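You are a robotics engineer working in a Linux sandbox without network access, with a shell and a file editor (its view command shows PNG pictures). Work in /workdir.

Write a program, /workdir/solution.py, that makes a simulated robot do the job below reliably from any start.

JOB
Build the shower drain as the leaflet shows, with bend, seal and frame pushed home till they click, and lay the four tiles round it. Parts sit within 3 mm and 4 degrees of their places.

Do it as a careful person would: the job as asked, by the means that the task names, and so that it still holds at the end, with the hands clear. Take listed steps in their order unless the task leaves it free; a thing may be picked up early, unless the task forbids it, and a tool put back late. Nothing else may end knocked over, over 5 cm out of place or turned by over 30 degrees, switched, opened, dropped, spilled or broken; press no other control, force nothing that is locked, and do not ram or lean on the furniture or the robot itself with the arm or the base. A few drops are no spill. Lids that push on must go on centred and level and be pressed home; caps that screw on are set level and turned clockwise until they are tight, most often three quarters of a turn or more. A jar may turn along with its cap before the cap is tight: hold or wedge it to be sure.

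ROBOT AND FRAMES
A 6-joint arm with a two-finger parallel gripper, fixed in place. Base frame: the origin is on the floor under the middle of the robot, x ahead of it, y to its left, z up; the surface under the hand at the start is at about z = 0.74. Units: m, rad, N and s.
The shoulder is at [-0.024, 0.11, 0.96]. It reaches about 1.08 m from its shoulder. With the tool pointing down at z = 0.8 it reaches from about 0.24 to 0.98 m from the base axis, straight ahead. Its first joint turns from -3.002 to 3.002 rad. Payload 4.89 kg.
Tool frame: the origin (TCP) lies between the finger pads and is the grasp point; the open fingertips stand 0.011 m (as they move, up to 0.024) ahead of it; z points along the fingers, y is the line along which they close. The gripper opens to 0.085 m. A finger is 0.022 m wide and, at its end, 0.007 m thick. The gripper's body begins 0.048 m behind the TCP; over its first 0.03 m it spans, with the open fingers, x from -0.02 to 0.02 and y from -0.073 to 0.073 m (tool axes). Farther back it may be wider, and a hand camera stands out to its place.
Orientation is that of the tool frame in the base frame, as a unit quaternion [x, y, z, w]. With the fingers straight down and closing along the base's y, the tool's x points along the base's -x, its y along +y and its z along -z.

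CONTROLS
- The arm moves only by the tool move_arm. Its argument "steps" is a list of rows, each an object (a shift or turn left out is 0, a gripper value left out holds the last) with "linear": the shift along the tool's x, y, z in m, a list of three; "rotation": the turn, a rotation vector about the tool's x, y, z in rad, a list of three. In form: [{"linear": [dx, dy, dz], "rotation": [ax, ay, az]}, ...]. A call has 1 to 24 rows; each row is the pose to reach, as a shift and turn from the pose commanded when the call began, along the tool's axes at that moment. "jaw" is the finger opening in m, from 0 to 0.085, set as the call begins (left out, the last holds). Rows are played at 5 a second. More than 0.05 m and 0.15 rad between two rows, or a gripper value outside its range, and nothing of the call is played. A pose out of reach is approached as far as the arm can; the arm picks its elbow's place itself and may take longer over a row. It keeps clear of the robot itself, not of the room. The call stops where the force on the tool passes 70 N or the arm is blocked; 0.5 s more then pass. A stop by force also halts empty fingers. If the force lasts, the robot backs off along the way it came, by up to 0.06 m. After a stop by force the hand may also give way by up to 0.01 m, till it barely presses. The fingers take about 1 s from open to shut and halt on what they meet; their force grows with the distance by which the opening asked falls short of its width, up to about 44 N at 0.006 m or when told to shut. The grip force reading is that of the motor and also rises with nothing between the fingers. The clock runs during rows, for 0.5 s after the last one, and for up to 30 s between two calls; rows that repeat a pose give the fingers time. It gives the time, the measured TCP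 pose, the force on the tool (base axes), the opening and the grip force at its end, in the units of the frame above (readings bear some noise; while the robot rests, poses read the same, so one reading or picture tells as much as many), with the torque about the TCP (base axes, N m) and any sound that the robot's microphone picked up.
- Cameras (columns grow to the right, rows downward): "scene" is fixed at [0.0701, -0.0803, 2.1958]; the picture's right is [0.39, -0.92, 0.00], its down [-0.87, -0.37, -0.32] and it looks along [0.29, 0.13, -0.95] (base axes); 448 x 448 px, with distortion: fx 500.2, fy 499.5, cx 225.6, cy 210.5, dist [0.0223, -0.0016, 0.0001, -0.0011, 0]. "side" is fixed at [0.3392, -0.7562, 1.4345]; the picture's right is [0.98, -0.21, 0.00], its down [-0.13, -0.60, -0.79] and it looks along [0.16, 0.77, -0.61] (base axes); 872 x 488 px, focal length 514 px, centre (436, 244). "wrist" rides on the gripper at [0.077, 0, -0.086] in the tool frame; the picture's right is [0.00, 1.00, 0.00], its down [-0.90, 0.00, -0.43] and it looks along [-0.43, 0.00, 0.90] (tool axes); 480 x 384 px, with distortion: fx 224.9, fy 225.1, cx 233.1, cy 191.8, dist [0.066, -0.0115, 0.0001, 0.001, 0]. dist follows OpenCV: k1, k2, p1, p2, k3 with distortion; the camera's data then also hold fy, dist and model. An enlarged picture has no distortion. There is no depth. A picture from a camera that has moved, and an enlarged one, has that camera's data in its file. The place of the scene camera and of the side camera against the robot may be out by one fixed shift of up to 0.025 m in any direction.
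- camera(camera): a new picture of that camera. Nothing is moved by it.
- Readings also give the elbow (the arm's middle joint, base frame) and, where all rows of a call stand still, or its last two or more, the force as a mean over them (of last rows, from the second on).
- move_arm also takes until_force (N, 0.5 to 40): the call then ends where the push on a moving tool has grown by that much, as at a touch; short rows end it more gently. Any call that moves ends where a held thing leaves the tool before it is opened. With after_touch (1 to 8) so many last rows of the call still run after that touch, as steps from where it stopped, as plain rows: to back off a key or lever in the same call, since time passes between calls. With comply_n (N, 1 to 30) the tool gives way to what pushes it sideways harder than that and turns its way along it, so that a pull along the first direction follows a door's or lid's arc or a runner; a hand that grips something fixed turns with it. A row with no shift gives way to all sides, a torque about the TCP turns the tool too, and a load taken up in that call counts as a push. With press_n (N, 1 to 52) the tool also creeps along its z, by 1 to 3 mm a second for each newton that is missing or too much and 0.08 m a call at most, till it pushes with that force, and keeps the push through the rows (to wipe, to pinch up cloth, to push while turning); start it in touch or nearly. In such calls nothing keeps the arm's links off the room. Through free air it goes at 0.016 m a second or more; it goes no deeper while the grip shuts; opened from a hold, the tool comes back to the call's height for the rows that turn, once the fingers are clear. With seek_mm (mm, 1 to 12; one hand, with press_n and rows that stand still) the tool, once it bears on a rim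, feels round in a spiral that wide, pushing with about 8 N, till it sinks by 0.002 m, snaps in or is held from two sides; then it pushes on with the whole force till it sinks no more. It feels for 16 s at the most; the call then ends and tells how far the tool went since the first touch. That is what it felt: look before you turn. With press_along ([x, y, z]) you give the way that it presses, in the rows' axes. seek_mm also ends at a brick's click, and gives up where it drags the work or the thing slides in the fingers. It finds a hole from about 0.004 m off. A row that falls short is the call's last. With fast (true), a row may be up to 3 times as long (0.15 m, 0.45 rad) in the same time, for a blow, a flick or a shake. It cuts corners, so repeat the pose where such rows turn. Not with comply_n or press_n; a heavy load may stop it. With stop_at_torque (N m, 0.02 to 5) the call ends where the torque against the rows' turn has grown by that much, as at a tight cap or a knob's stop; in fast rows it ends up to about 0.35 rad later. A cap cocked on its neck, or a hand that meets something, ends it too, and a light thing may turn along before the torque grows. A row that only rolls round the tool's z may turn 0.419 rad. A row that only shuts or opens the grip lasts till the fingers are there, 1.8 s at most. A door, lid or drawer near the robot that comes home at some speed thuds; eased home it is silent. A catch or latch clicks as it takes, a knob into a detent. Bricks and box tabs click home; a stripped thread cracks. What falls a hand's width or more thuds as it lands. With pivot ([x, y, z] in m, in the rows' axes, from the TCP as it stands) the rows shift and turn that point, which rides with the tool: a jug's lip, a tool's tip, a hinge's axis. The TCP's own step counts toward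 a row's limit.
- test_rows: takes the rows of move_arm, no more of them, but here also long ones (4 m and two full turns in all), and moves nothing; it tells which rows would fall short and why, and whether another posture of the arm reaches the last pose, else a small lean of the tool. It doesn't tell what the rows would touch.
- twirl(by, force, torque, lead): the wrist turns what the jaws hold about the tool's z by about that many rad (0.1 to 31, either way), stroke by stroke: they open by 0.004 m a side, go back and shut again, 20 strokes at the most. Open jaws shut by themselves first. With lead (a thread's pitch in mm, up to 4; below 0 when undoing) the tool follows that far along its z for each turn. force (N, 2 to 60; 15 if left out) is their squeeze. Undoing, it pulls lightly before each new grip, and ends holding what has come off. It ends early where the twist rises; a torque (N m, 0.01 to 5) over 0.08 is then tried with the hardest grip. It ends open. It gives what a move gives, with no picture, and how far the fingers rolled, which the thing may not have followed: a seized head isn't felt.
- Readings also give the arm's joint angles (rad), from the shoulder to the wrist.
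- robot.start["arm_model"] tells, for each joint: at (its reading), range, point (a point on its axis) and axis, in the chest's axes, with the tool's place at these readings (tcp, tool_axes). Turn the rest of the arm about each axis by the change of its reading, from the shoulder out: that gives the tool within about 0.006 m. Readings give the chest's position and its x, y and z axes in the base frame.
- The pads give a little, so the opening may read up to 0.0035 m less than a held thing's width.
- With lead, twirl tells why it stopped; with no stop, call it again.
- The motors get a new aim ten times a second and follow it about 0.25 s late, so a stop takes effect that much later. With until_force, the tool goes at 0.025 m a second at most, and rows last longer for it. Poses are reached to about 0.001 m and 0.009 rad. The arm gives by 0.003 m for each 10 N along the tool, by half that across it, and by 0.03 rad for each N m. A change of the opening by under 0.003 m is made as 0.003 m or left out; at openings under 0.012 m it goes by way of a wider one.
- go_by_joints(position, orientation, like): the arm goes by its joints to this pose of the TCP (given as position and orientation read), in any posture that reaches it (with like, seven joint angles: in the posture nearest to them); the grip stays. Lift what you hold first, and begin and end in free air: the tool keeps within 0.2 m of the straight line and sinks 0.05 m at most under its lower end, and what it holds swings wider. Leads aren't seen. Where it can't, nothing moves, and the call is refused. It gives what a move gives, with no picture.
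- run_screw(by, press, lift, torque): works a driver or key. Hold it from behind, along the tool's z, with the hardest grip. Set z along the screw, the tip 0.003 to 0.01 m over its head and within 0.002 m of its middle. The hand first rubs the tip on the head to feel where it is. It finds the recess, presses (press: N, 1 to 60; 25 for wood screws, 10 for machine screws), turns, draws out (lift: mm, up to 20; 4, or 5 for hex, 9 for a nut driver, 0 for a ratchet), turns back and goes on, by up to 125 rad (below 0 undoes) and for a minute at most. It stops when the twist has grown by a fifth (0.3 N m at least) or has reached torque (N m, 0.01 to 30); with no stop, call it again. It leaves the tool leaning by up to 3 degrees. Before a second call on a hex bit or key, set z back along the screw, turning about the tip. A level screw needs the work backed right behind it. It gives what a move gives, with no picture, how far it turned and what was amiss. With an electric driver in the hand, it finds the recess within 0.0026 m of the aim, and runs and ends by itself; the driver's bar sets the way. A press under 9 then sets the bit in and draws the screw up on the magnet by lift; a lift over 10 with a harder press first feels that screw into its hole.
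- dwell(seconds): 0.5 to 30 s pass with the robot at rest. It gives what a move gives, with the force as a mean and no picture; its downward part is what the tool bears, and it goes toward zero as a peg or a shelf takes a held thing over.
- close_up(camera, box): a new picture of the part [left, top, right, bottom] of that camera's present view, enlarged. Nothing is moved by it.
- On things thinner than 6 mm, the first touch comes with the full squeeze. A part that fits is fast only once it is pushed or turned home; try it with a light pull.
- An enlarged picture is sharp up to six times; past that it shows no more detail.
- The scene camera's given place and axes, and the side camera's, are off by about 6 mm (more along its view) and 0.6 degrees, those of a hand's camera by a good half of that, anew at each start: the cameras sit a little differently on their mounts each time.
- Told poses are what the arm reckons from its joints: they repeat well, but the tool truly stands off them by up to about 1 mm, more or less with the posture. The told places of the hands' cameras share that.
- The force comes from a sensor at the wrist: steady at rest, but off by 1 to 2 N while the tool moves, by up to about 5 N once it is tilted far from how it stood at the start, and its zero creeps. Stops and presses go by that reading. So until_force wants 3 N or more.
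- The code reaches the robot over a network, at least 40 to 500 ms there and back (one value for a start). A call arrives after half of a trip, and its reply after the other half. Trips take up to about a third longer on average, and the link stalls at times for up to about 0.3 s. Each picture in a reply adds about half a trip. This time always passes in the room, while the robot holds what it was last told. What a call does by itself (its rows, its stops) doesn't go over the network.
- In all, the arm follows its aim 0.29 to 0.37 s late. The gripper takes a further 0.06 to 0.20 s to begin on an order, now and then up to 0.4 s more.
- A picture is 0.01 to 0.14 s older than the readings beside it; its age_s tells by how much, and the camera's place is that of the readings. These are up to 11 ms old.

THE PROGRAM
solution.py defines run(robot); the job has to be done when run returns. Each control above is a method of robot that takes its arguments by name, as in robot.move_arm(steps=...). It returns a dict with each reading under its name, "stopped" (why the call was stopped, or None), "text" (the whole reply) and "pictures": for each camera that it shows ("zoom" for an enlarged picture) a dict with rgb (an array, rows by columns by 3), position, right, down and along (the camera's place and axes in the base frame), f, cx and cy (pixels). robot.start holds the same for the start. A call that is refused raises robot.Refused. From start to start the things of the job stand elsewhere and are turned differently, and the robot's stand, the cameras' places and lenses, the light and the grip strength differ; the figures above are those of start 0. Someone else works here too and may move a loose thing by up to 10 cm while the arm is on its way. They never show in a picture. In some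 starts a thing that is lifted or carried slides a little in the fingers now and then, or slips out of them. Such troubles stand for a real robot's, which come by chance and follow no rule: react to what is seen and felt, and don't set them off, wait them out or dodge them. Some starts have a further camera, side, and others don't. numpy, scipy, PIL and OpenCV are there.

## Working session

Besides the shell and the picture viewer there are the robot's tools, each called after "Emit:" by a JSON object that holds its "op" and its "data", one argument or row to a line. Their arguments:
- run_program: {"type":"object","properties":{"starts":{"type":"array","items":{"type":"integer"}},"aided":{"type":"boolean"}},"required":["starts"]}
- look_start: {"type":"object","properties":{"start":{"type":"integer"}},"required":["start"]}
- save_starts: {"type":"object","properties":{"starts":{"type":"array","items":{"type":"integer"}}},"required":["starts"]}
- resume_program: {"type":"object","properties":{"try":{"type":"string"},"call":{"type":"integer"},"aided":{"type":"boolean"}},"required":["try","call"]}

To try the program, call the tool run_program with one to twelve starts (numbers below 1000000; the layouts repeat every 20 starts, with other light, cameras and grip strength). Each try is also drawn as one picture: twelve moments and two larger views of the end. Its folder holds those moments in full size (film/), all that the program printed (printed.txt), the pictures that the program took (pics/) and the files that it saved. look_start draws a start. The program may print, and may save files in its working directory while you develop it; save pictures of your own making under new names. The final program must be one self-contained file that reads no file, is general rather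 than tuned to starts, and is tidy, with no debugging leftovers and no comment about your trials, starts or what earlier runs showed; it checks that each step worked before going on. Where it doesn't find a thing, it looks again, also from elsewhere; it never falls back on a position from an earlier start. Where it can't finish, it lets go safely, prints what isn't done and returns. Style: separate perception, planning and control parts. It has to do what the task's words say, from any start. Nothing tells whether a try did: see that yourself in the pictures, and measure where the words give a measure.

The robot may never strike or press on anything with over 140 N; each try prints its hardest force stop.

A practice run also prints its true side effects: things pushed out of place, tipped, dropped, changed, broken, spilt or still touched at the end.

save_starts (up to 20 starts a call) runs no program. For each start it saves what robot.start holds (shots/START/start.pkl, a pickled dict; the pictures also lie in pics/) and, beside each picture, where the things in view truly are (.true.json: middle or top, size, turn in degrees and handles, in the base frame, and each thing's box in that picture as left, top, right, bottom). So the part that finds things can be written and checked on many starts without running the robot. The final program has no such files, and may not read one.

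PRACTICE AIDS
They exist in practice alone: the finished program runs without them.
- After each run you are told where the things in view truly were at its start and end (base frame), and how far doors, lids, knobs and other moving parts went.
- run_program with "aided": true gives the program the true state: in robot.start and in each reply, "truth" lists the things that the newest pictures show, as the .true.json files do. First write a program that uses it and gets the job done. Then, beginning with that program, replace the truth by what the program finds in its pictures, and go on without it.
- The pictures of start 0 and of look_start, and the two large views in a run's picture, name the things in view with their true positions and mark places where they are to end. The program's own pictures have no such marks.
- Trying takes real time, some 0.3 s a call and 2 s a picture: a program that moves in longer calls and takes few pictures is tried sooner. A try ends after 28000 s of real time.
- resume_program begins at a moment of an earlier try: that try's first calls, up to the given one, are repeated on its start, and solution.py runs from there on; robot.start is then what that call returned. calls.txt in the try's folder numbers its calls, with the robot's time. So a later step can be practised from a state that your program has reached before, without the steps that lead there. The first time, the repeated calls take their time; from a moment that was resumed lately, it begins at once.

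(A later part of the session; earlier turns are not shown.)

```bash
cd /workdir && cat src/30_plan.py src/40_arm.py
```

```text
# ======================================================================================
# Planning
# ======================================================================================

class Setback(Exception):
    """A step did not go as planned; it may be tried again."""


class Defeat(Exception):
    """The job cannot go on."""


class Linkage:
    """What the arm can reach with its elbow up, from the lengths in its model."""

    def __init__(self, start):
        model = start['arm_model']
        points, axes = np.array(model['point']), np.array(model['axis'])
        self.shoulder = points[0] + start['chest position']
        self.side_step = (points[5] - points[0]) @ axes[1]
        self.length = sum(norm(np.cross(points[b] - points[a], axes[1])) for a, b in ((1, 3), (3, 4)))
        self.wrist = abs((points[6] - points[5]) @ axes[5])
        self.hand = (np.array(model['tcp']) - points[5]) @ axes[6]
        self.roll_limit = model['range'][6][1] - 0.12

    def bearing(self, pose):
        """The angle of the first joint."""
        x, y, _ = place(pose, -self.hand * Z) - self.shoulder
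        return np.arctan2(y, x) - np.arcsin(min(1.0, self.side_step / np.hypot(x, y)))

    def wrist_joints(self, pose):
        """Where the three wrist joints lie, from the hand to the forearm."""
        sideways = spin(self.bearing(pose))[:3, 1]
        last = place(pose, -self.hand * Z)
        middle = last - self.wrist * unit(np.cross(pose[:3, 2], sideways))
        return np.array([last, middle, middle - self.side_step * sideways])

    def stretch_and_roll(self, pose):
        last, middle, _ = self.wrist_joints(pose)
        outward, span = last - middle, middle - self.shoulder
        roll = np.arctan2(-outward @ pose[:3, 1], -outward @ pose[:3, 0])
        return np.sqrt(max(span @ span - self.side_step ** 2, 0)), roll

    def roll(self, pose):
        return self.stretch_and_roll(pose)[1]

    def reaches(self, pose):
        stretch, roll = self.stretch_and_roll(pose)
        return 0.125 < stretch < self.length - 0.008 and abs(roll) < self.roll_limit

    def handy_yaw(self, point, yaw, limit):
        """The yaw next to this one at which the last joint stays within a limit."""
        bearing = self.bearing(pointing_down(point, yaw))
        return bearing + np.clip(wrap(yaw - bearing), -limit, limit)

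    def drawn_in(self, pose):
        """The pose, moved towards the robot as far as the arm's length asks."""
        inward = 0.004 * unit((self.shoulder - pose[:3, 3]) * [1, 1, 0])
        for _ in range(150):
            if self.stretch_and_roll(pose)[0] < self.length - 0.012:
                break
            pose = shift(*inward) @ pose
        return pose

    def way(self, start, end, step):
        """Poses along a straight line; the hand turns the way round that its last joint allows."""
        ends = []
        for pose in (start, end):
            upright, bearing = pose @ turn(-np.pi * Y), self.bearing(pose)
            yaw = bearing + self.roll(pose)
            yaw += wrap(heading(upright) - yaw)
            ends.append(np.r_[pose[:3, 3], yaw, rotation_vector(upright @ spin(-yaw))])
        change = ends[1] - ends[0]
        count = int(np.ceil(max(norm(change[:3]) / step, norm(change[3:]) / 0.13, 1)))
        return [shift(*v[:3]) @ turn(v[4:]) @ pointing_down((0, 0, 0), v[3])
                for v in np.linspace(*ends, count + 1)[1:]]


def way_up(tool):
    """The steepest direction in which open fingers leave what lies between them."""
    return unit(Z - tool[2, 1] * tool[:3, 1])


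def hand_clearance(tool, opening, points):
    """The gap between the points and the hand, as it comes down to a pose; gaps ahead of it count more."""
    boxes = hand_boxes(opening)
    local = place(inv(tool), points)
    local = local[(np.abs(local[:, 1]) < 0.085) & (np.abs(local[:, 0]) < 0.16) & (local[:, 2] < 0.03)]
    gap = 0.01
    for back in (0.0, 0.007, 0.015, 0.03, 0.05):
        moved = (local - back * way_up(tool) @ tool[:3, :3])[:, None]
        outside = np.maximum(boxes[:, 0] - moved, moved - boxes[:, 1]) * [1, 1, 5]
        gap = outside.max(2).min(initial=gap)
    return gap


def level_gap(points, others):
    """The least distance, seen from above, between two sets of points."""
    return KDTree(others[:, :2]).query(points[:, :2])[0].min() if len(others) else np.inf


@dataclass(eq=False)
class Part:
    kind: Kind
    seat: np.ndarray  # where it belongs
    pose: np.ndarray = None  # where it was last seen or let go
    lost: bool = True  # it has not been seen since it may have moved
    clicked: bool = False
    done: bool = False
    corrections: int = 0
    tried_grips: list = field(default_factory=list)

    @property
    def hull(self):
        return place(self.pose, self.kind.shape.hull)

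    @property
    def middle(self):
        return place(self.pose, self.kind.middle)

    @property
    def offset(self):
        """The way from its seat to it, in the seat's axes."""
        return place(inv(self.seat), self.middle) - self.kind.middle

    @property
    def twist(self):
        return wrap(heading(inv(self.seat) @ self.pose), self.kind.period) if self.kind.period else 0.0

    def within(self, distance, degrees):
        """Whether it is this near to its seat."""
        return norm(self.offset) < distance and np.hypot(tilt(self.pose), self.twist) < np.radians(degrees)

    def is_home(self):
        """Tiles have no seat that guides them, so they are held to less than the limit at first."""
        share = min(0.5 + 0.1 * self.corrections, 0.9) if self.kind in TILES else 0.9
        return self.within(0.003 * share, 4 * share) and (self.clicked or not self.kind.snaps)


@dataclass(eq=False)
class Grip:
    tool: np.ndarray
    pinch: Pinch
    fits: bool  # whether the part can go to its seat with it
    cost: float


class Bench:
    """What is known of the bench."""

    def __init__(self, board, tint):
        self.board, self.tint = board, tint
        self.top = board[2, 3]
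        self.level = self.top - BOARD_HEIGHT
        self.parts = [Part(kind, board @ seat) for kind, seat in LEAFLET]
        self.outlet = place(board @ OUTLET_PLACE, OUTLET.hull)
        self.fixed = np.vstack([place(board, BOARD.hull), self.outlet])
        self.grate_rest = np.zeros((0, 3))
        self.views = []

    def part(self, kind):
        return next(part for part in self.parts if part.kind is kind)

    def others(self, part):
        return [other for other in self.parts if other is not part and other.pose is not None]

    def obstacles(self, part):
        return np.vstack([self.fixed] + [other.hull for other in self.others(part)])

    def screens(self, part):
        """What may hide a part from the camera."""
        frame = self.part(FRAME)
        return [(BOARD, self.board)] + ([(FRAME.shape, frame.pose)] if frame.done and part is not frame else [])

    def over_board(self, point, margin=0.0):
        return np.abs(place(inv(self.board), point)[:2]).max() < 0.12 + margin

    def ground(self, points):
        """The height, under each point, of the bench or of the leaflet that leans behind the floor piece."""
        along, behind, _ = place(inv(self.board), points).T
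        return self.level + np.clip(1.37 * (behind - 0.125), 0, 0.28) * (np.abs(along) < 0.29)

    def allows(self, part, pose):
        """Whether a part can be there: borne by something, inside nothing, and not its twin."""
        hull = place(pose, part.kind.shape.hull)
        height = hull[:, 2].min() - self.level
        borne = (height < 0.025 or (hull[:, 2] < self.ground(hull)).any()
                 or KDTree(self.obstacles(part)).query(hull)[0].min() < 0.007)
        sunk = BOARD.contains(place(inv(self.board), hull) + ring(2.5, 2.5, count=4)[:, None]).all(0).mean()
        twins = [other for other in self.others(part) if other.kind is part.kind or other.done and other.kind in TILES]
        taken = part.kind in TILES and any(norm(twin.middle - place(pose, TILE.middle)) < 0.008 for twin in twins)
        return height > -0.004 and borne and sunk < 0.04 and not taken

    def rests(self, kind, point, flat):
        """The ways in which a part may lie round a point, on the bench or on other things: flat, or anyhow."""
        heights = (0, 0.01, 0.02, 0.042, BOARD_HEIGHT, BOARD_HEIGHT + 0.01) if flat else (0, 0.025, 0.06, BOARD_HEIGHT)
        return [kind.resting(self.level + height, attitude) for attitude in kind.attitudes(np.pi if flat else np.pi / 12)
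                for height in heights if height < 0.05 or self.over_board(point, 0.17)]

    def levelled(self, kind, pose):
        """The pose, set straight if it stands upright on the bench or on the floor piece; else None."""
        for height in kind.stands_on + (BOARD_HEIGHT,):
            upright = kind.resting(self.level + height, spin(heading(pose)))
            way = place(pose, kind.middle) - place(upright, kind.middle)
            if tilt(pose) < 0.08 and abs(way[2]) < 0.0025:
                return shift(*way[:2]) @ upright
        return None

    def note(self, part, pose):
        """Records a sighting. A tile that was taken for one of the other colour hands over its old record."""
        for other in self.others(part):
            if part.kind in TILES and other.kind in TILES and norm((other.pose - pose)[:3, 3]) < 0.008:
                other.pose, other.lost = part.pose, part.lost
        part.pose, part.lost = pose, False
        if part.kind is GRATE and abs(pose[2, 3] - self.level - max(GRATE.stands_on)) < 0.003:
            self.grate_rest = part.hull

    def doubt_near(self, part, distance):
        """Counts the loose parts round a part's seat as lost."""
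        for other in self.others(part):
            other.lost |= not other.done and apart(other.pose, part.seat) < distance

    def bend_room(self):
        """The points that the bend and the fingers round it pass on their way onto the outlet."""
        seat = self.part(BEND).seat
        fingers = [(x, y, 0) for x in np.arange(-0.06, -0.025, 0.005) for y in np.arange(-0.046, 0.05, 0.004)]
        points = np.vstack([BEND.shape.hull, fingers])
        return np.vstack([place(seat @ shift(x), points) for x in np.arange(0, 0.036, 0.007)])

    def in_way_of_bend(self):
        """The parts that have to go before the bend can be fitted; the outermost comes first."""
        room = self.bend_room()
        blocking = [part for part in self.others(self.part(BEND)) if level_gap(part.hull, room) < 0.008]
        return sorted(blocking, key=lambda part: -norm(part.middle - self.outlet.mean(0)))


class Planner:
    """Chooses grips, places and ways that are in reach and clear of everything."""

    PITCHES = np.radians(np.arange(-128, 129, 8))
    PITCH_RANGE = (-0.85, 1.1)  # within it the hand clears a bench on which the fingers work

    def __init__(self, bench, linkage):
        self.bench, self.linkage = bench, linkage

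    def clearance(self, tool, opening, points):
        """The room round the hand; none if it is out of reach, or if the hand or the wrist comes too low."""
        corners = place(tool, corners_of(hand_boxes(opening)))
        margins = np.where(corners_of(hand_boxes(opening))[:, 2] < -0.03, 0.004, -0.001)
        joints = self.linkage.wrist_joints(tool)
        if (not self.linkage.reaches(tool) or (corners[:, 2] < self.bench.ground(corners) + margins).any()
                or (joints[:, 2] < self.bench.ground(joints + 0.06 * self.bench.board[:3, 1]) + 0.085).any()
                or norm(points[:, None] - joints, axis=2).min() < 0.085):
            return 0.0
        return hand_clearance(tool, opening, points)

    def effort(self, tool, hand):
        """How awkward a tool pose is for the last joint."""
        roll = self.linkage.roll(tool)
        return 0.05 * abs(roll - self.linkage.roll(hand)) + 0.03 * abs(roll) + max(abs(roll) - 2.5, 0)

    def grips(self, part, pose, hand):
        """All grips on a part in this pose that keep the fingertips off what it lies on."""
        bench = self.bench
        for pinch in part.kind.pinches:
            centre = pose @ pinch.pose
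            if abs(centre[2, 1]) > 0.65:
                continue
            on_board = bench.over_board(centre[:3, 3]) and apart(centre, bench.board) > 0.02
            floor = bench.top if on_board else bench.level
            boxes, lead = finger_boxes(pinch.width), fingertip_lead(pinch.width)
            for yaw, pitch, short in product((0, np.pi), self.PITCHES, (0, 0.003, 0.006)):
                tool = centre @ pointing_down(ORIGIN, yaw, pitch) @ shift(z=pinch.depth - short - lead)
                lean = lean_of(tool)
                if lean > self.PITCH_RANGE[1] + 0.07:
                    continue
                tool = shift(*way_up(tool) * max(floor + 0.001 - lowest_of(boxes, tool), 0)) @ tool
                aside, _, ahead = place(inv(tool), centre[:3, 3])
                if abs(aside) > 0.006 or ahead > lead - 0.001 or not self.linkage.reaches(tool):
                    continue
                fits = (pinch.fits and pitch == 0
                        and self.choose_spin(part.kind, part.seat, inv(pose) @ tool, hand) is not None)
                left_over = abs(pitch - np.clip(pitch, *self.PITCH_RANGE))
                failed = sum(np.abs(tool - other).max() < 0.15 and apart(tool, other) < 0.01
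                             for other in part.tried_grips)
                cost = (0 if fits else 1.2 + 0.5 * (abs(pitch) - left_over) ** 2 + 5 * left_over) + 0.5 * failed
                cost += lean ** 2 + 80 * (pinch.depth - lead + ahead) + self.effort(tool, hand)
                yield Grip(tool, pinch, fits, cost + 15 * norm(pinch.pose[:2, 3] - part.kind.middle[:2]))

    def choose_grip(self, part, hand, pose=None):
        """The grip that brings a part nearest to its seat and has room for the hand, or None."""
        pose = part.pose if pose is None else pose
        around, own = self.bench.obstacles(part), place(pose, part.kind.shape.hull)
        best = None
        for grip in sorted(self.grips(part, pose, hand), key=lambda grip: grip.cost):
            if best and grip.cost >= best.cost:
                break
            room = self.clearance(grip.tool, grip.pinch.opening, around)
            grip.cost += 150 * max(0.006 - room, 0)
            if room > 0.0005 and hand_clearance(grip.tool, grip.pinch.opening, own) > 0.001:
                if best is None or grip.cost < best.cost:
                    best = grip
        return best

    def choose_spin(self, kind, goal, hold, hand):
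        """Of the part's poses that look like the goal, the handiest for this hold, or None."""
        poses = [goal @ spin(angle) for angle in kind.spins()]
        return min((pose for pose in poses if self.linkage.reaches(pose @ hold)), default=None,
                   key=lambda pose: self.effort(pose @ hold, hand) + max(abs(self.linkage.roll(pose @ hold)) - 2, 0))

    def slides_freely(self, part, way):
        """Whether a part can be shifted by a level way without running into anything."""
        hull, around = part.hull, self.bench.obstacles(part)
        beside = KDTree(around[around[:, 2] > hull[:, 2].min() + 0.003])
        room = min(0.004, beside.query(hull)[0].min() - 0.001)
        return all(beside.query(hull + share * way)[0].min() >= room for share in (0.25, 0.5, 0.75, 1))

    def way_out(self, part):
        """The shortest level shift that frees a part from under the outlet, the bend or the floor piece."""
        bench, hull, bend = self.bench, part.hull, self.bench.part(BEND)
        roof = np.vstack([bench.fixed] + ([bend.hull] if bend.done else []))
        roof = roof[roof[:, 2] > hull[:, 2].max()]
        if apart(part.pose, bench.board) < 0.06 or level_gap(hull, roof) > 0.005:
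            return ORIGIN
        for way in np.vstack([ring(length, 0, count=24) for length in range(5, 90, 5)]):
            if level_gap(hull + way, roof) > 0.007 and self.slides_freely(part, way):
                return way
        return 0.02 * unit((part.middle - bench.board[:3, 3]) * [1, 1, 0])

    def choose_drag(self, part, hand):
        """A pose of the shut fingers on a part, and a level way after which it can be gripped."""
        hull, around = part.hull, self.bench.obstacles(part)
        spot = hull[np.argmax(hull[:, 2] - 0.3 * norm(hull[:, :2] - part.middle[:2], axis=1))]
        tools = [pointing_down(spot + 0.011 * abs(np.sin(pitch)) * Z, yaw, pitch) @ shift(z=-fingertip_lead(0))
                 for pitch, yaw in product((0, 0.3, 0.6, 0.9), ROUND)]
        tools.sort(key=lambda tool: lean_of(tool) + self.effort(tool, hand))
        tools = [tool for tool in tools if self.clearance(shift(z=0.002) @ tool, 0, around) > 0.003]
        for length in (20, 45, 80):
            ways = [way for way in ring(length + 12, 0, count=12) if self.slides_freely(part, way)]
            for way in sorted(ways, key=lambda way: abs(norm((part.middle + way)[:2]) - 0.6)):
                tool = next((tool for tool in tools if self.linkage.reaches(shift(*way) @ tool)), None)
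                stays = self.bench.over_board(part.middle + way, -0.01) or hull[:, 2].min() < self.bench.top - 0.01
                if tool is not None and stays and self.choose_grip(part, hand, shift(*unit(way) * length / 1000) @ part.pose):
                    return tool, way
        raise Setback('the fingers cannot get at it')

    def free_spots(self, part, room):
        """Bare spots in easy reach and with this much room, among the other parts; nearest first."""
        bench = self.bench
        xs, ys = np.arange(0.0, 0.9, 0.004), np.arange(-0.9, 0.9, 0.004)
        bare = bare_bench(bench.views, xs, ys, bench.level, bench.tint)[::5, ::5]
        spots = np.stack(np.meshgrid(xs[::5], ys[::5], [bench.level], indexing='ij'), -1)[:, :, 0][bare > 0.75 * room]
        taken = KDTree(np.vstack([bench.obstacles(part), bench.bend_room(), bench.grate_rest])[:, :2])
        distance = norm(spots[:, :2], axis=1)
        behind = place(inv(bench.board), spots)[:, 1]
        spots = spots[(taken.query(spots[:, :2])[0] > room) & (distance > 0.4) & (distance < 0.8)
                      & (behind < 0.12 - room)]
        return spots[np.argsort(norm(spots - part.middle, axis=1))]

    def most_upright(self, kind, hold, opening):
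        """The tool pose that brings a held part as upright onto the bench as the hand allows."""
        level, boxes = self.bench.level, hand_boxes(opening + 0.016)
        for angle in np.sign(hold[2, 0]) * np.radians(np.arange(0, 130, 3)):
            pose = kind.resting(level, turn(-angle * hold[:3, 1]))
            tool = shift(*-place(pose, kind.middle)[:2]) @ pose @ hold
            drop = max(level + 0.0005 - lowest_of(finger_boxes(opening), tool), 0)
            tool = shift(z=drop) @ tool
            if drop < 0.006 and lean_of(tool) < 1.2 and lowest_of(boxes[-4:], tool) > level + 0.004:
                break
        return tool

    def places_aside(self, part, hold, opening, hand):
        """Tool poses, well apart, at which the held part can be set down; the nearest comes first."""
        upright = self.most_upright(part.kind, hold, opening)
        around, offered = self.bench.obstacles(part), []
        for spot in np.vstack([self.free_spots(part, part.kind.radius + room) for room in (0.035, 0.015)]):
            if all(norm(spot - other) > 0.1 for other in offered):
                tools = [shift(*spot[:2]) @ spin(angle) @ upright for angle in ROUND]
                for tool in sorted(tools, key=lambda tool: self.effort(tool, hand)):
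                    if self.clearance(tool, opening + 0.016, around) > 0.008:
                        offered.append(spot)
                        yield tool
                        break

    def search_points(self, part):
        """Points all over the bench, beginning near where a part was last."""
        grid = [(x, y, 0) for x in np.arange(-0.8, 0.81, 0.2) for y in (0.2, 0.0, -0.2, -0.4)]
        points = [point for point in place(self.bench.board, grid) if 0.25 < norm(point[:2]) < 1.05]
        start = part.seat if part.pose is None else part.pose
        return sorted(points, key=lambda point: norm(point[:2] - start[:2, 3]))

    def route(self, start, goal, part, hold):
        """Poses from over a start to over a goal, by which the hand and a held part pass over everything."""
        bench = self.bench
        points = corners_of(hand_boxes(0.02) + [[-0.015], [0.015]])
        if part is not None:
            points = np.vstack([points, place(inv(hold), part.kind.shape.hull)])
        ceiling = max(bench.obstacles(part)[:, 2].max(), bench.top + 0.01)

        def raised(tool, least=0.0):
            spots = place(tool, points)
            rise = (np.maximum(bench.ground(spots), ceiling) + 0.016 - spots[:, 2]).max()
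            return self.linkage.drawn_in(shift(z=max(rise, least)) @ tool)
        start, goal = raised(start), raised(goal)
        hump = max((raised(tool) - tool)[2, 3] for tool in self.linkage.way(start, goal, 0.03))
        return [raised(start, hump), raised(goal, hump), goal] if hump > 0.003 else [start, goal]


# ======================================================================================
# Control
# ======================================================================================

class Arm:
    """Moves the tool to poses in the base frame, and keeps track of its aim and of what it holds."""

    GIVE = 0.0003  # how far the arm yields for each newton
    DRAG_LAG = np.array([0.0012, 0.0033, 0.0012])  # how far dragging fingertips trail, along the tool's axes

    def __init__(self, robot):
        self.robot = robot
        self.linkage = Linkage(robot.start)
        self.reply = robot.start
        self.aim = self.pose
        self.idle_force = self.force  # what the sensor last read in free air
        self.held_width = None
        self.clicks = 0

    @property
    def pose(self):
        return shift(*self.reply['position']) @ turn(Rotation.from_quat(self.reply['orientation']).as_rotvec())

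    @property
    def opening(self):
        return self.reply['opening']

    @property
    def force(self):
        return np.array(self.reply['ft_force'])

    def holds(self):
        return (self.held_width is not None and self.reply['grip_force'] > 8
                and abs(self.opening - self.held_width) < 0.0045)

    def listen(self, reply):
        self.clicks += any(word in str(reply.get('heard')) for word in ('snap', 'click'))

    def call(self, poses, **options):
        """Plays poses in one call; returns why it stopped, or an empty string."""
        rows = [inv(self.aim) @ pose for pose in poses]
        steps = [{'linear': row[:3, 3].tolist(), 'rotation': rotation_vector(row).tolist()} for row in rows]
        try:
            self.reply = self.robot.move_arm(steps=steps, **options)
        except self.robot.Refused as refusal:
            raise Setback(f'a move was refused ({refusal})') from None
        self.listen(self.reply)
        stopped = self.reply['stopped'] or ''
        if "row's line" in stopped:
            fine = [pose for a, b in zip([self.aim] + poses, poses) for pose in self.linkage.way(a, b, 0.0003)]
            self.aim = min(reversed(fine), key=lambda pose: norm(pose[:3, 3] - self.reply['position']))
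        else:
            self.aim = self.pose if stopped else poses[-1]
        return stopped

    def move(self, *goals, step=0.045, rest=0, **options):
        """Goes through the goals and rests for some rows; False if until_force ended it."""
        poses = [pose for a, b in zip((self.aim,) + goals, goals) for pose in self.linkage.way(a, b, step)]
        poses += poses[-1:] * rest
        while poses:
            stopped = self.call(poses[:22], **options)
            if self.held_width is not None and not self.holds():
                self.held_width = None
                raise Setback('it slipped out of the fingers')
            if 'as much as was asked' in stopped:
                return False
            if stopped and 'left the tool' not in stopped:
                raise Setback(f'the arm {stopped}')
            poses = poses[np.argmin([norm(pose - self.aim) for pose in poses[:22]]) if stopped else 22:]
        return True

    def travel(self, *goals, **options):
        """Goes through free air, comes to rest, and trims the reckoned aim by the measured pose."""
        for _ in range(2):
            self.move(*goals, rest=2, **options)
            off = inv(self.aim) @ self.pose
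            slip, twist = off[:3, 3], rotation_vector(off)
            astray, askew = norm(slip) > 0.0015, norm(twist) > 0.014
            self.aim = self.aim @ shift(*slip * (1 if astray else 0.25)) @ turn(twist * (1 if askew else 0.25))
            if not (astray or askew):
                break
            goals = goals[-1:]
        self.idle_force = self.force

    def feel(self, *goals, force=5.0, step=0.004):
        """Goes gently towards the last goal till it touches; returns how much of the way is left."""
        if self.move(*goals, step=step, until_force=force):
            return 0.0
        return norm(goals[-1][:3, 3] - self.aim[:3, 3])

    def bear(self, force):
        """Makes the touching tool bear down with about this force."""
        for _ in range(4):
            missing = force - (self.force[2] - self.idle_force[2])
            if abs(missing) < 1.5:
                break
            self.move(shift(z=-np.clip(0.0004 * missing, -0.003, 0.003)) @ self.aim, rest=2)

    def grip(self, width):
        before = self.opening
        self.call([self.aim], jaw=0.0)
        self.held_width = width
        if not self.holds():
            self.call([self.aim] * 2)
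        if not self.holds():
            reached = self.opening
            self.open(before)
            raise Setback(f'the fingers closed to {1000 * reached:.0f} mm, not {1000 * width:.0f} mm')

    def open(self, opening):
        self.held_width = None
        self.call([self.aim], jaw=float(np.clip(opening, 0.0, 0.085)))

    def press(self, way, force, rows=14):
        """Pushes along a way (base axes), eases off again, and returns the pose that was reached."""
        start = self.aim
        stopped = self.call([start] * rows, press_n=force, press_along=(way @ start[:3, :3]).tolist())
        reached = shift(*way * (way @ (self.pose - start)[:3, 3])) @ start
        if not stopped:
            self.aim = shift(*way * self.GIVE * max(-self.force @ way, 0.0)) @ reached
        self.call(self.linkage.way(self.aim, shift(*-0.002 * way) @ reached, 0.008))
        return reached
```

```bash
cd /workdir && cat src/50_job.py
```

```text
# ======================================================================================
# The job
# ======================================================================================

class Scout:
    """Takes the hand camera round and keeps what is known of the bench up to date."""

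    def __init__(self, robot):
        self.arm = Arm(robot)
        self.eye = Eye(robot, self.arm)
        self.linkage = self.arm.linkage
        self.bench = None
        self.planner = None
        self.held = None  # the part in the hand
        self.hold = None  # the tool's pose in that part's axes

    def go_over(self, tool, **options):
        """Rises clear of everything, and only then travels to over a pose."""
        clear, *goals = self.planner.route(self.arm.aim, tool, self.held, self.hold)
        if clear[2, 3] > self.arm.aim[2, 3] + 0.003:
            self.arm.move(clear)
        self.arm.travel(*goals, **options)

    def look_from(self, point, yaw, pitch):
        self.arm.travel(self.linkage.drawn_in(self.eye.standing_at(point, yaw, pitch)), jaw=0.085)
        return self.eye.look()

    def overview(self, azimuth, distance=0.62):
        return self.look_from(place(spin(azimuth), (distance, 0, BENCH_LEVEL + 0.47)), azimuth + QUARTER, 0.2)

    def look_at(self, points, distance, slants):
        """Enlarged views of some points from above, one for each sideways slant."""
        middle = (points.min(0) + points.max(0)) / 2
        yaw = self.linkage.handy_yaw(middle, yaw_of(self.arm.aim), 2.4)
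        views = []
        for slant in slants:
            eye = middle + distance * place(spin(yaw), (-0.2, slant, 1))
            self.go_over(self.eye.standing_at(eye, yaw, 0), jaw=0.085)
            views.append(self.eye.zoom(points, 0.015))
        return views

    def find_board(self):
        for distance, degrees in product((0.62, 0.5, 0.72), (0, -18, 18, -36, 36, -54, 54, -72)):
            board = detect_board(self.overview(np.radians(degrees), distance))
            if board is not None and self.measure_board(board):
                return
        raise Setback('the floor piece was not found')

    def measure_board(self, board):
        """Finds, from its tile marks, the floor piece's pose and the hand camera's true place."""
        bearing = self.linkage.bearing(pointing_down(board[:3, 3], 0))
        sides = np.sort(wrap(heading(board) + np.arange(4) * QUARTER - bearing))
        views = []
        for stands in ([(-0.19, 0.0, 0.29, -0.2), (0.0, 0.07, 0.3, 0.3)], [(-0.03, 0.0, 0.15, 0.0)]):
            sides = sides[::-1]
            for side, (*point, pitch) in product(sides, stands):
                eye = board[:3, 3] + place(spin(bearing + side), point)
                views.append(self.look_from(eye, bearing + np.clip(side, -2.5, 2.5), pitch))
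            found = calibrate(views, BOARD, board)
            tint = np.median(blueness(np.vstack([view.colours(BOARD, found.pose) for view in views])))
            board = turn_to_outlet(views, found.pose, tint) if found.support > 0.7 else None
            if board is None:
                self.eye.mount_error[:] = 0
                return False
        self.bench = Bench(board, tint)
        self.planner = Planner(self.bench, self.linkage)
        self.arm.move(shift(z=0.15) @ self.arm.aim)
        return True

    def take_stock(self):
        """Looks the bench over and notes where the parts lie."""
        bench = self.bench
        ahead = np.arctan2(bench.board[1, 3], bench.board[0, 3])
        bench.views = [self.overview(ahead + azimuth) for azimuth in np.radians(np.arange(-54, 55, 18))]
        for part in bench.parts:
            if part.kind not in TILES:
                for found in survey(bench.views, part.kind, bench.level, bench.tint, 1):
                    bench.note(part, found.pose)
        for found in survey(bench.views, TILE, bench.level, bench.tint, 4):
            kind = colour_of_tile(bench.views, found.pose, bench.tint)
            unseen = [part for part in bench.parts if part.kind in TILES and part.lost]
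            bench.note(max(unseen, key=lambda part: part.kind is kind), found.pose)

    def identify(self, part, views, guesses, spread, reach):
        """The best sighting of a part that any of the guesses leads to, or None; lying flat is favoured."""
        bench, screens = self.bench, self.bench.screens(part)
        best = None
        for guess in guesses:
            found = fit(views, part.kind.shape, guess, spread, reach, screens)
            if spread is LOOSE and (level := bench.levelled(part.kind, found.pose)) is not None:
                flat = fit(views, part.kind.shape, level, LYING, 0.002, screens)
                found = flat if flat.support > found.support - 0.15 else found
            if (found.support > (best.support if best else 0.55) and bench.allows(part, found.pose)
                    and any(looks_like(view, part.kind, found.pose, bench.tint, screens) for view in views)):
                best = found
        return best

    def look_closely(self, part):
        """Measures a part that stands upright, from where the hand will come down on it; False if it is gone."""
        bench, grip = self.bench, self.planner.choose_grip(part, self.arm.aim)
        yaw = self.linkage.handy_yaw(part.middle, yaw_of(grip.tool if grip else self.arm.aim), 2.7)
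        self.go_over(pointing_down((*part.middle[:2], part.pose[2, 3] + 0.145), yaw), jaw=0.085)
        view = self.eye.zoom(part.hull, 0.02)
        guesses = propose(view, part.kind, [shift(z=part.pose[2, 3])], part.middle, 0.03, bench.tint, 2)
        found = self.identify(part, [view], [part.pose] + guesses, LYING, 0.002)
        if found is None or found.support < 0.7 or found.in_sight < 0.5:
            return False
        bench.note(part, found.pose)
        return True

    def measure(self, part, pose):
        """Measures a part, in any attitude, from two sides; False if it is not near that pose."""
        views = self.look_at(place(pose, part.kind.shape.hull), 0.18, (-0.3, 0.3))
        guesses = [pose] + ([part.seat] if apart(pose, part.seat) < 0.025 else [])
        found = self.identify(part, views, guesses, LOOSE, 0.004)
        if found is not None:
            self.bench.note(part, found.pose)
        return found is not None

    def seek(self, part, point, thorough):
        """Seeks a part round a point, lying flat or, if thorough, anyhow; False if it is not there."""
        bench, kind = self.bench, part.kind
        views = self.look_at((*point[:2], bench.level) + ring(170, 40), 0.3, (0.3, -0.3, 0) if thorough else (0,))
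        found = None
        for flat in (True, False) if thorough else (True,):
            if found is None or found.support < 0.85:
                guesses = propose(views[-1], kind, bench.rests(kind, point, flat), point, 0.15, bench.tint, 3)
                guesses = list(islice((guess for guess in guesses if bench.allows(part, guess)), 16))
                found = self.identify(part, views, guesses + ([found.pose] if found else []),
                                      LOOSE if thorough else LYING, 0.006)
        return found is not None and found.support > 0.65 and self.measure(part, found.pose)

    def locate(self, part):
        """Finds a part where it was, else near there, else anywhere on the bench."""
        if not part.lost:
            stands_free = self.bench.levelled(part.kind, part.pose) is not None and not part.within(0.03, 20)
            if (stands_free and self.look_closely(part)) or self.measure(part, part.pose):
                return
        if part.pose is not None and self.seek(part, part.middle, True):
            return
        for thorough, point in product((False, True), self.planner.search_points(part)):
            if self.seek(part, point, thorough):
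                return
        raise Defeat(f'the {part.kind.name} was not found')

    def check_hold(self):
        """Measures how the held part sits in the fingers."""
        kind = self.held.kind
        view = self.eye.zoom(place(self.arm.pose @ inv(self.hold), kind.shape.hull), 0.012)
        found = find_in_hand(view, kind, self.hold)
        if found.support < 0.5:
            raise Setback('it does not sit in the fingers as it should')
        self.hold = inv(found.pose) @ view.tool


class Handler(Scout):
    """Picks up, sets down and shifts the parts."""

    def approach(self, tool, opening):
        """Brings the open fingers down to a pose, feeling their way."""
        near = self.linkage.drawn_in(shift(*0.04 * way_up(tool)) @ tool)
        self.go_over(near, jaw=opening)
        self.arm.travel(near)
        if self.arm.feel(tool, step=0.005) > 0.002:
            raise Setback('the fingers met something on their way down')

    def grasp(self, part, grip):
        part.tried_grips.append(grip.tool)
        self.approach(grip.tool, grip.pinch.opening)
        self.arm.grip(grip.pinch.width)
        self.held, self.hold = part, inv(part.pose) @ self.arm.pose

    def pick_up(self, part, grip):
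        arm, way_out = self.arm, self.planner.way_out(part)
        self.grasp(part, grip)
        if way_out.any():
            arm.move(shift(z=0.0015) @ arm.aim, shift(*way_out + 0.0015 * Z) @ arm.aim, step=0.006)
        arm.move(self.linkage.drawn_in(shift(z=0.02) @ arm.aim), step=0.01)

    def let_go(self, play=0.008):
        part, self.held = self.held, None
        part.pose = self.arm.pose @ inv(self.hold)
        part.lost = not self.arm.holds()
        self.arm.open(self.arm.opening + play)

    def set_aside(self):
        """Sets the held part down on a free spot of the bench, as upright as the hand allows."""
        arm, part = self.arm, self.held
        part.pose = arm.pose @ inv(self.hold)
        for tool in islice(self.planner.places_aside(part, self.hold, arm.opening, arm.aim), 3):
            self.go_over(tool)
            arm.move(shift(z=0.07) @ tool)
            if arm.feel(shift(z=-0.002) @ tool, step=0.005) < 0.02:
                break
        else:
            raise Setback('there is no free spot to set it down')
        self.let_go(0.016)
        if lean_of(tool) > 0.3:
            arm.move(shift(*0.003 * Z - (part.kind.radius + 0.02) * unit(tool[:3, 2] * [1, 1, 0])) @ arm.aim, step=0.015)
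        part.lost = tilt(part.pose) > 0.2
        part.pose = part.kind.resting(self.bench.level, shift(*part.pose[:2, 3]) @ spin(heading(part.pose)))

    def drag(self, tool, goal, opening):
        """Sets the fingertips on a part, bears lightly on it, and takes it along to a goal."""
        arm = self.arm
        self.go_over(tool, jaw=opening)
        arm.travel(self.linkage.drawn_in(shift(z=0.02) @ tool))
        if not 0 < arm.feel(shift(z=-0.012) @ tool, force=4, step=0.002) < 0.018:
            raise Setback('the fingers did not come down on it')
        arm.bear(9)
        sunk = shift(z=arm.aim[2, 3] - tool[2, 3])
        lag = tool[:3, :3] @ (arm.DRAG_LAG * unit(place(inv(tool), goal[:3, 3])))
        arm.move(sunk @ shift(*lag) @ goal, step=0.004, rest=1)
        arm.move(self.linkage.drawn_in(shift(*0.01 * Z + lag) @ goal))

    def free(self, part):
        """Drags a part that cannot be gripped to where it can."""
        tool, way = self.planner.choose_drag(part, self.arm.aim)
        part.pose, part.lost = shift(*way) @ part.pose, True
        self.drag(tool, shift(*way) @ tool, 0.0)

    def push_side(self, point, way, run_up, force):
        """Pushes a straight side on the floor piece along a way, up to a point, with both fingertips."""
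        point = point - 0.011 * way + (0.003 + fingertip_lead(0.08)) * Z
        tools = [pointing_down(point, np.arctan2(way[1], way[0]) + flip) for flip in (0, np.pi)]
        tool = min(tools, key=lambda pose: self.planner.effort(pose, self.arm.aim))
        self.approach(shift(*-run_up * way) @ tool, 0.08)
        self.arm.feel(tool, force=force, step=0.003)
        self.arm.move(shift(*-0.004 * way) @ self.arm.aim)


class Fitter(Handler):
    """Does the leaflet's steps."""

    def bring(self, goal):
        """Brings the held part to over a goal, and returns the tool's pose at that goal."""
        goal = self.planner.choose_spin(self.held.kind, goal, self.hold, self.arm.aim)
        if goal is None:
            raise Setback('its place cannot be reached with this grip')
        self.go_over(goal @ self.hold @ shift(0.008))  # off the seat's edges, which look like the part's
        self.check_hold()
        return goal @ self.hold

    def thread(self, tool, way, gap, enough, force):
        """Feeds the held part along a way from a gap before the tool pose; True once at most enough is left.

        Where it catches on an edge, it is drawn back a little and tried to the side.
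        """
        arm = self.arm
        arm.travel(shift(*-gap * way) @ tool)
        left = arm.feel(tool, force=force)
        first = unit(np.cross(way, tool[:3, 1]))
        for k in range(9):
            if left <= enough:
                return True
            aside = turn(2.4 * k * way)[:3, :3] @ first * 0.0006 * np.sqrt(1 + k)
            back = shift(*-0.002 * way) @ arm.aim
            left = arm.feel(back, shift(*aside - (left + 0.002) * way) @ tool, shift(*aside) @ tool,
                            force=force, step=0.003)
        if left > enough:
            arm.move(shift(*-(gap + 0.004) * way) @ tool, step=0.008)
        return left <= enough

    def lower_in(self, part, floor, force=6.0):
        """Lowers the held part into the drain till it sits, or the fingertips are at floor over the board."""
        top = self.bench.top
        for _ in range(2):
            tool = self.bring(part.seat)
            short = max(top + floor + 0.001 - lowest_of(finger_boxes(self.arm.opening), tool), -0.001)
            if self.thread(shift(z=short) @ tool, -Z, top + 0.014 - part.seat[2, 3] - short, 0.003, force):
                self.let_go(0.006)
                return
        raise Setback('it does not go in')

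    def press_home(self, part):
        """Presses the seal or the frame down, with a fingertip on either side, till it clicks."""
        arm, clicks = self.arm, self.arm.clicks
        point = place(self.bench.board, (0, 0, fingertip_lead(0.064)))
        bearing = self.linkage.bearing(pointing_down(point, 0))
        for turn_by in (0, QUARTER, -QUARTER / 2):
            tool = pointing_down(point, bearing + turn_by)
            self.go_over(tool, jaw=0.064)
            arm.move(shift(z=0.022) @ tool)
            arm.feel(shift(z=-0.002) @ tool)
            arm.press(-Z, 50)
            arm.move(shift(z=0.022) @ tool)
            if arm.clicks > clicks:
                return
        raise Setback('it did not click')

    def push_bend_home(self):
        clicks = self.arm.clicks
        for rows in (14, 24):
            if self.arm.clicks == clicks:
                self.arm.press(-self.bench.board[:3, 0], 52, rows)
        self.let_go(0.016)

    def fit_bend(self, part):
        arm, inward = self.arm, -self.bench.board[:3, 0]
        before = self.bring(shift(*-0.034 * inward) @ part.seat)
        arm.move(shift(z=0.055) @ before)
        if arm.feel(before, step=0.005) > 0:
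            self.bench.doubt_near(part, 0.2)
            raise Setback('something lies in front of the outlet')
        for _ in range(2):
            arm.travel(shift(*-0.034 * inward) @ part.seat @ self.hold)
            self.check_hold()
            if self.thread(part.seat @ self.hold, inward, 0.03, 0.019, 10):
                self.push_bend_home()
                return
        raise Setback('it does not go on the outlet')

    def fit_grate(self, part):
        """Dips one corner into the frame, slides it against the rim there, and lays the grate flat."""
        arm, frame = self.arm, self.bench.part(FRAME)
        seat = part.seat @ shift(*frame.offset[:2]) @ spin(frame.twist)
        tool = self.bring(seat)
        corner = seat[:3, 0] + seat[:3, 1]
        dipped = turned_about(seat[:3, 3], 0.035 * np.cross(Z, corner)) @ tool
        arm.travel(shift(*0.014 * Z - 0.0015 * corner) @ dipped)
        arm.feel(shift(*0.0055 * Z - 0.0015 * corner) @ dipped, step=0.002)
        arm.move(shift(*0.0055 * Z + 0.0012 * corner) @ dipped, shift(*0.0035 * Z + 0.0012 * corner) @ dipped,
                 shift(*0.0015 * Z + 0.0012 * corner) @ tool, step=0.0008)
        arm.feel(shift(*-0.001 * Z + 0.0005 * corner) @ tool, step=0.001)
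        self.let_go()

    def lay_tile(self, part):
        """Sets the tile down with room for a finger between it and the frame, then slides it in."""
        arm, inward = self.arm, part.seat[:3, 1]
        tool = self.bring(shift(*-0.014 * inward) @ part.seat)
        arm.travel(shift(z=0.016) @ tool)
        if arm.feel(shift(z=-0.001) @ tool, step=0.003) > 0.007:
            raise Setback('it does not come down on the floor piece')
        self.let_go(0.005)
        self.push_side(part.seat[:3, 3] - 0.025 * inward, inward, 0.02, 8)
        part.pose = shift(*0.014 * inward) @ part.pose

    def fit(self, part):
        """Takes the held part to its seat."""
        if part.kind is BEND:
            self.fit_bend(part)
        elif part.kind in (SEAL, FRAME):
            self.lower_in(part, 0.0, 12.0 if part.kind is FRAME else 6.0)
        elif part.kind in (CUP, SIEVE):
            self.lower_in(part, -0.02)
        elif part.kind is DIP_TUBE:
            self.lower_in(part, 0.003)
        elif part.kind is GRATE:
            self.fit_grate(part)
        else:
            self.lay_tile(part)

    def settle(self, part):
        """Corrects a part that is nearly at its seat without lifting it; False if that will not do."""
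        aside, height = norm(part.offset[:2]), part.offset[2]
        if part.kind is BEND and part.within(0.024, 30) and norm(place(inv(part.seat), part.pose[:3, 3])[1:]) < 0.005:
            grip = self.planner.choose_grip(part, self.arm.aim)
            if grip is None:
                raise Setback('the fingers cannot get at it')
            self.grasp(part, grip)
            self.arm.move(part.seat @ shift(part.offset[0]) @ self.hold, step=0.002)
            self.push_bend_home()
        elif part.kind is FRAME and aside < 0.003 and tilt(part.pose) < 0.06 and abs(part.twist) > 0.04:
            for way in self.bench.board[:3, :2].T:
                self.push_side(self.bench.board[:3, 3] - 0.044 * way + height * Z, way, 0.033, 12)
        elif part.kind in (SEAL, FRAME) and aside < 0.005 and height < 0.015 and tilt(part.pose) < 0.2:
            self.press_home(part)
        elif part.kind in TILES and part.within(0.025, 15) and height < 0.002:
            goal = part.seat @ spin(heading(inv(part.seat) @ part.pose) - part.twist) @ inv(part.pose)
            tools = [part.pose @ pointing_down((0.01 + fingertip_lead(0.08)) * Z, yaw) for yaw in (QUARTER, -QUARTER)]
            tool = min(tools, key=lambda pose: self.planner.effort(pose, self.arm.aim))
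            self.drag(tool, goal @ tool, 0.08)
        else:
            return False
        part.corrections += 1
        return True

    def shift_part(self, part, to_seat):
        """Takes a part to its seat or out of the way; one that lies badly is first turned or dragged."""
        grip = self.planner.choose_grip(part, self.arm.aim)
        if grip is None:
            self.free(part)
            return
        self.pick_up(part, grip)
        if to_seat and grip.fits:
            self.fit(part)
        else:
            self.set_aside()

    def empty_hand(self):
        if self.held and self.arm.holds():
            self.set_aside()
        elif self.held:
            self.let_go()

    def advance(self, part):
        """Looks where a part is, and takes it one step further unless it is home."""
        self.empty_hand()
        seen = []
        while lost := [other for other in self.bench.parts if other.lost]:
            self.locate(lost[0])
            seen.append(lost[0])
        blocking = self.bench.in_way_of_bend() if part.kind is BEND and not part.within(0.024, 30) else []
        target = blocking[0] if blocking else part
        if target not in seen:
            self.locate(target)
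        if target is not part:
            self.shift_part(target, False)
        elif part.is_home():
            part.done = True
        elif not self.settle(part):
            self.shift_part(part, True)

    def install(self, part):
        part.done = False
        for _ in range(16):
            clicks = self.arm.clicks
            try:
                self.advance(part)
            except Setback as setback:
                print(f'{part.kind.name}: {setback}')
            part.clicked |= self.arm.clicks > clicks
            if part.done:
                return
        if self.held or part.lost or not part.within(0.004, 5):
            raise Defeat(f'the {part.kind.name} could not be fitted')

    def build(self):
        self.find_board()
        self.take_stock()
        for part in self.bench.parts:
            self.install(part)
        for part in self.bench.parts:
            if part.kind in (BEND, GRATE) + TILES:
                part.corrections += 3
                self.install(part)

    def finish(self):
        """Lets go of whatever is held, takes the hand clear, and tells what is left to do."""
        if self.bench is None:
            print('Not done: all steps')
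            return
        for step in (self.empty_hand, lambda: self.go_over(shift(z=0.1) @ self.arm.aim)):
            try:
                step()
            except Setback as setback:
                print(setback)
        left = [part.kind.name for part in self.bench.parts if not part.done]
        print('Not done: ' + ', '.join(left) if left else 'The drain is built and the tiles are laid.')


def run(robot):
    fitter = Fitter(robot)
    try:
        fitter.build()
    except (Setback, Defeat) as reason:
        print(f'Stopping: {reason}')
    fitter.finish()
```

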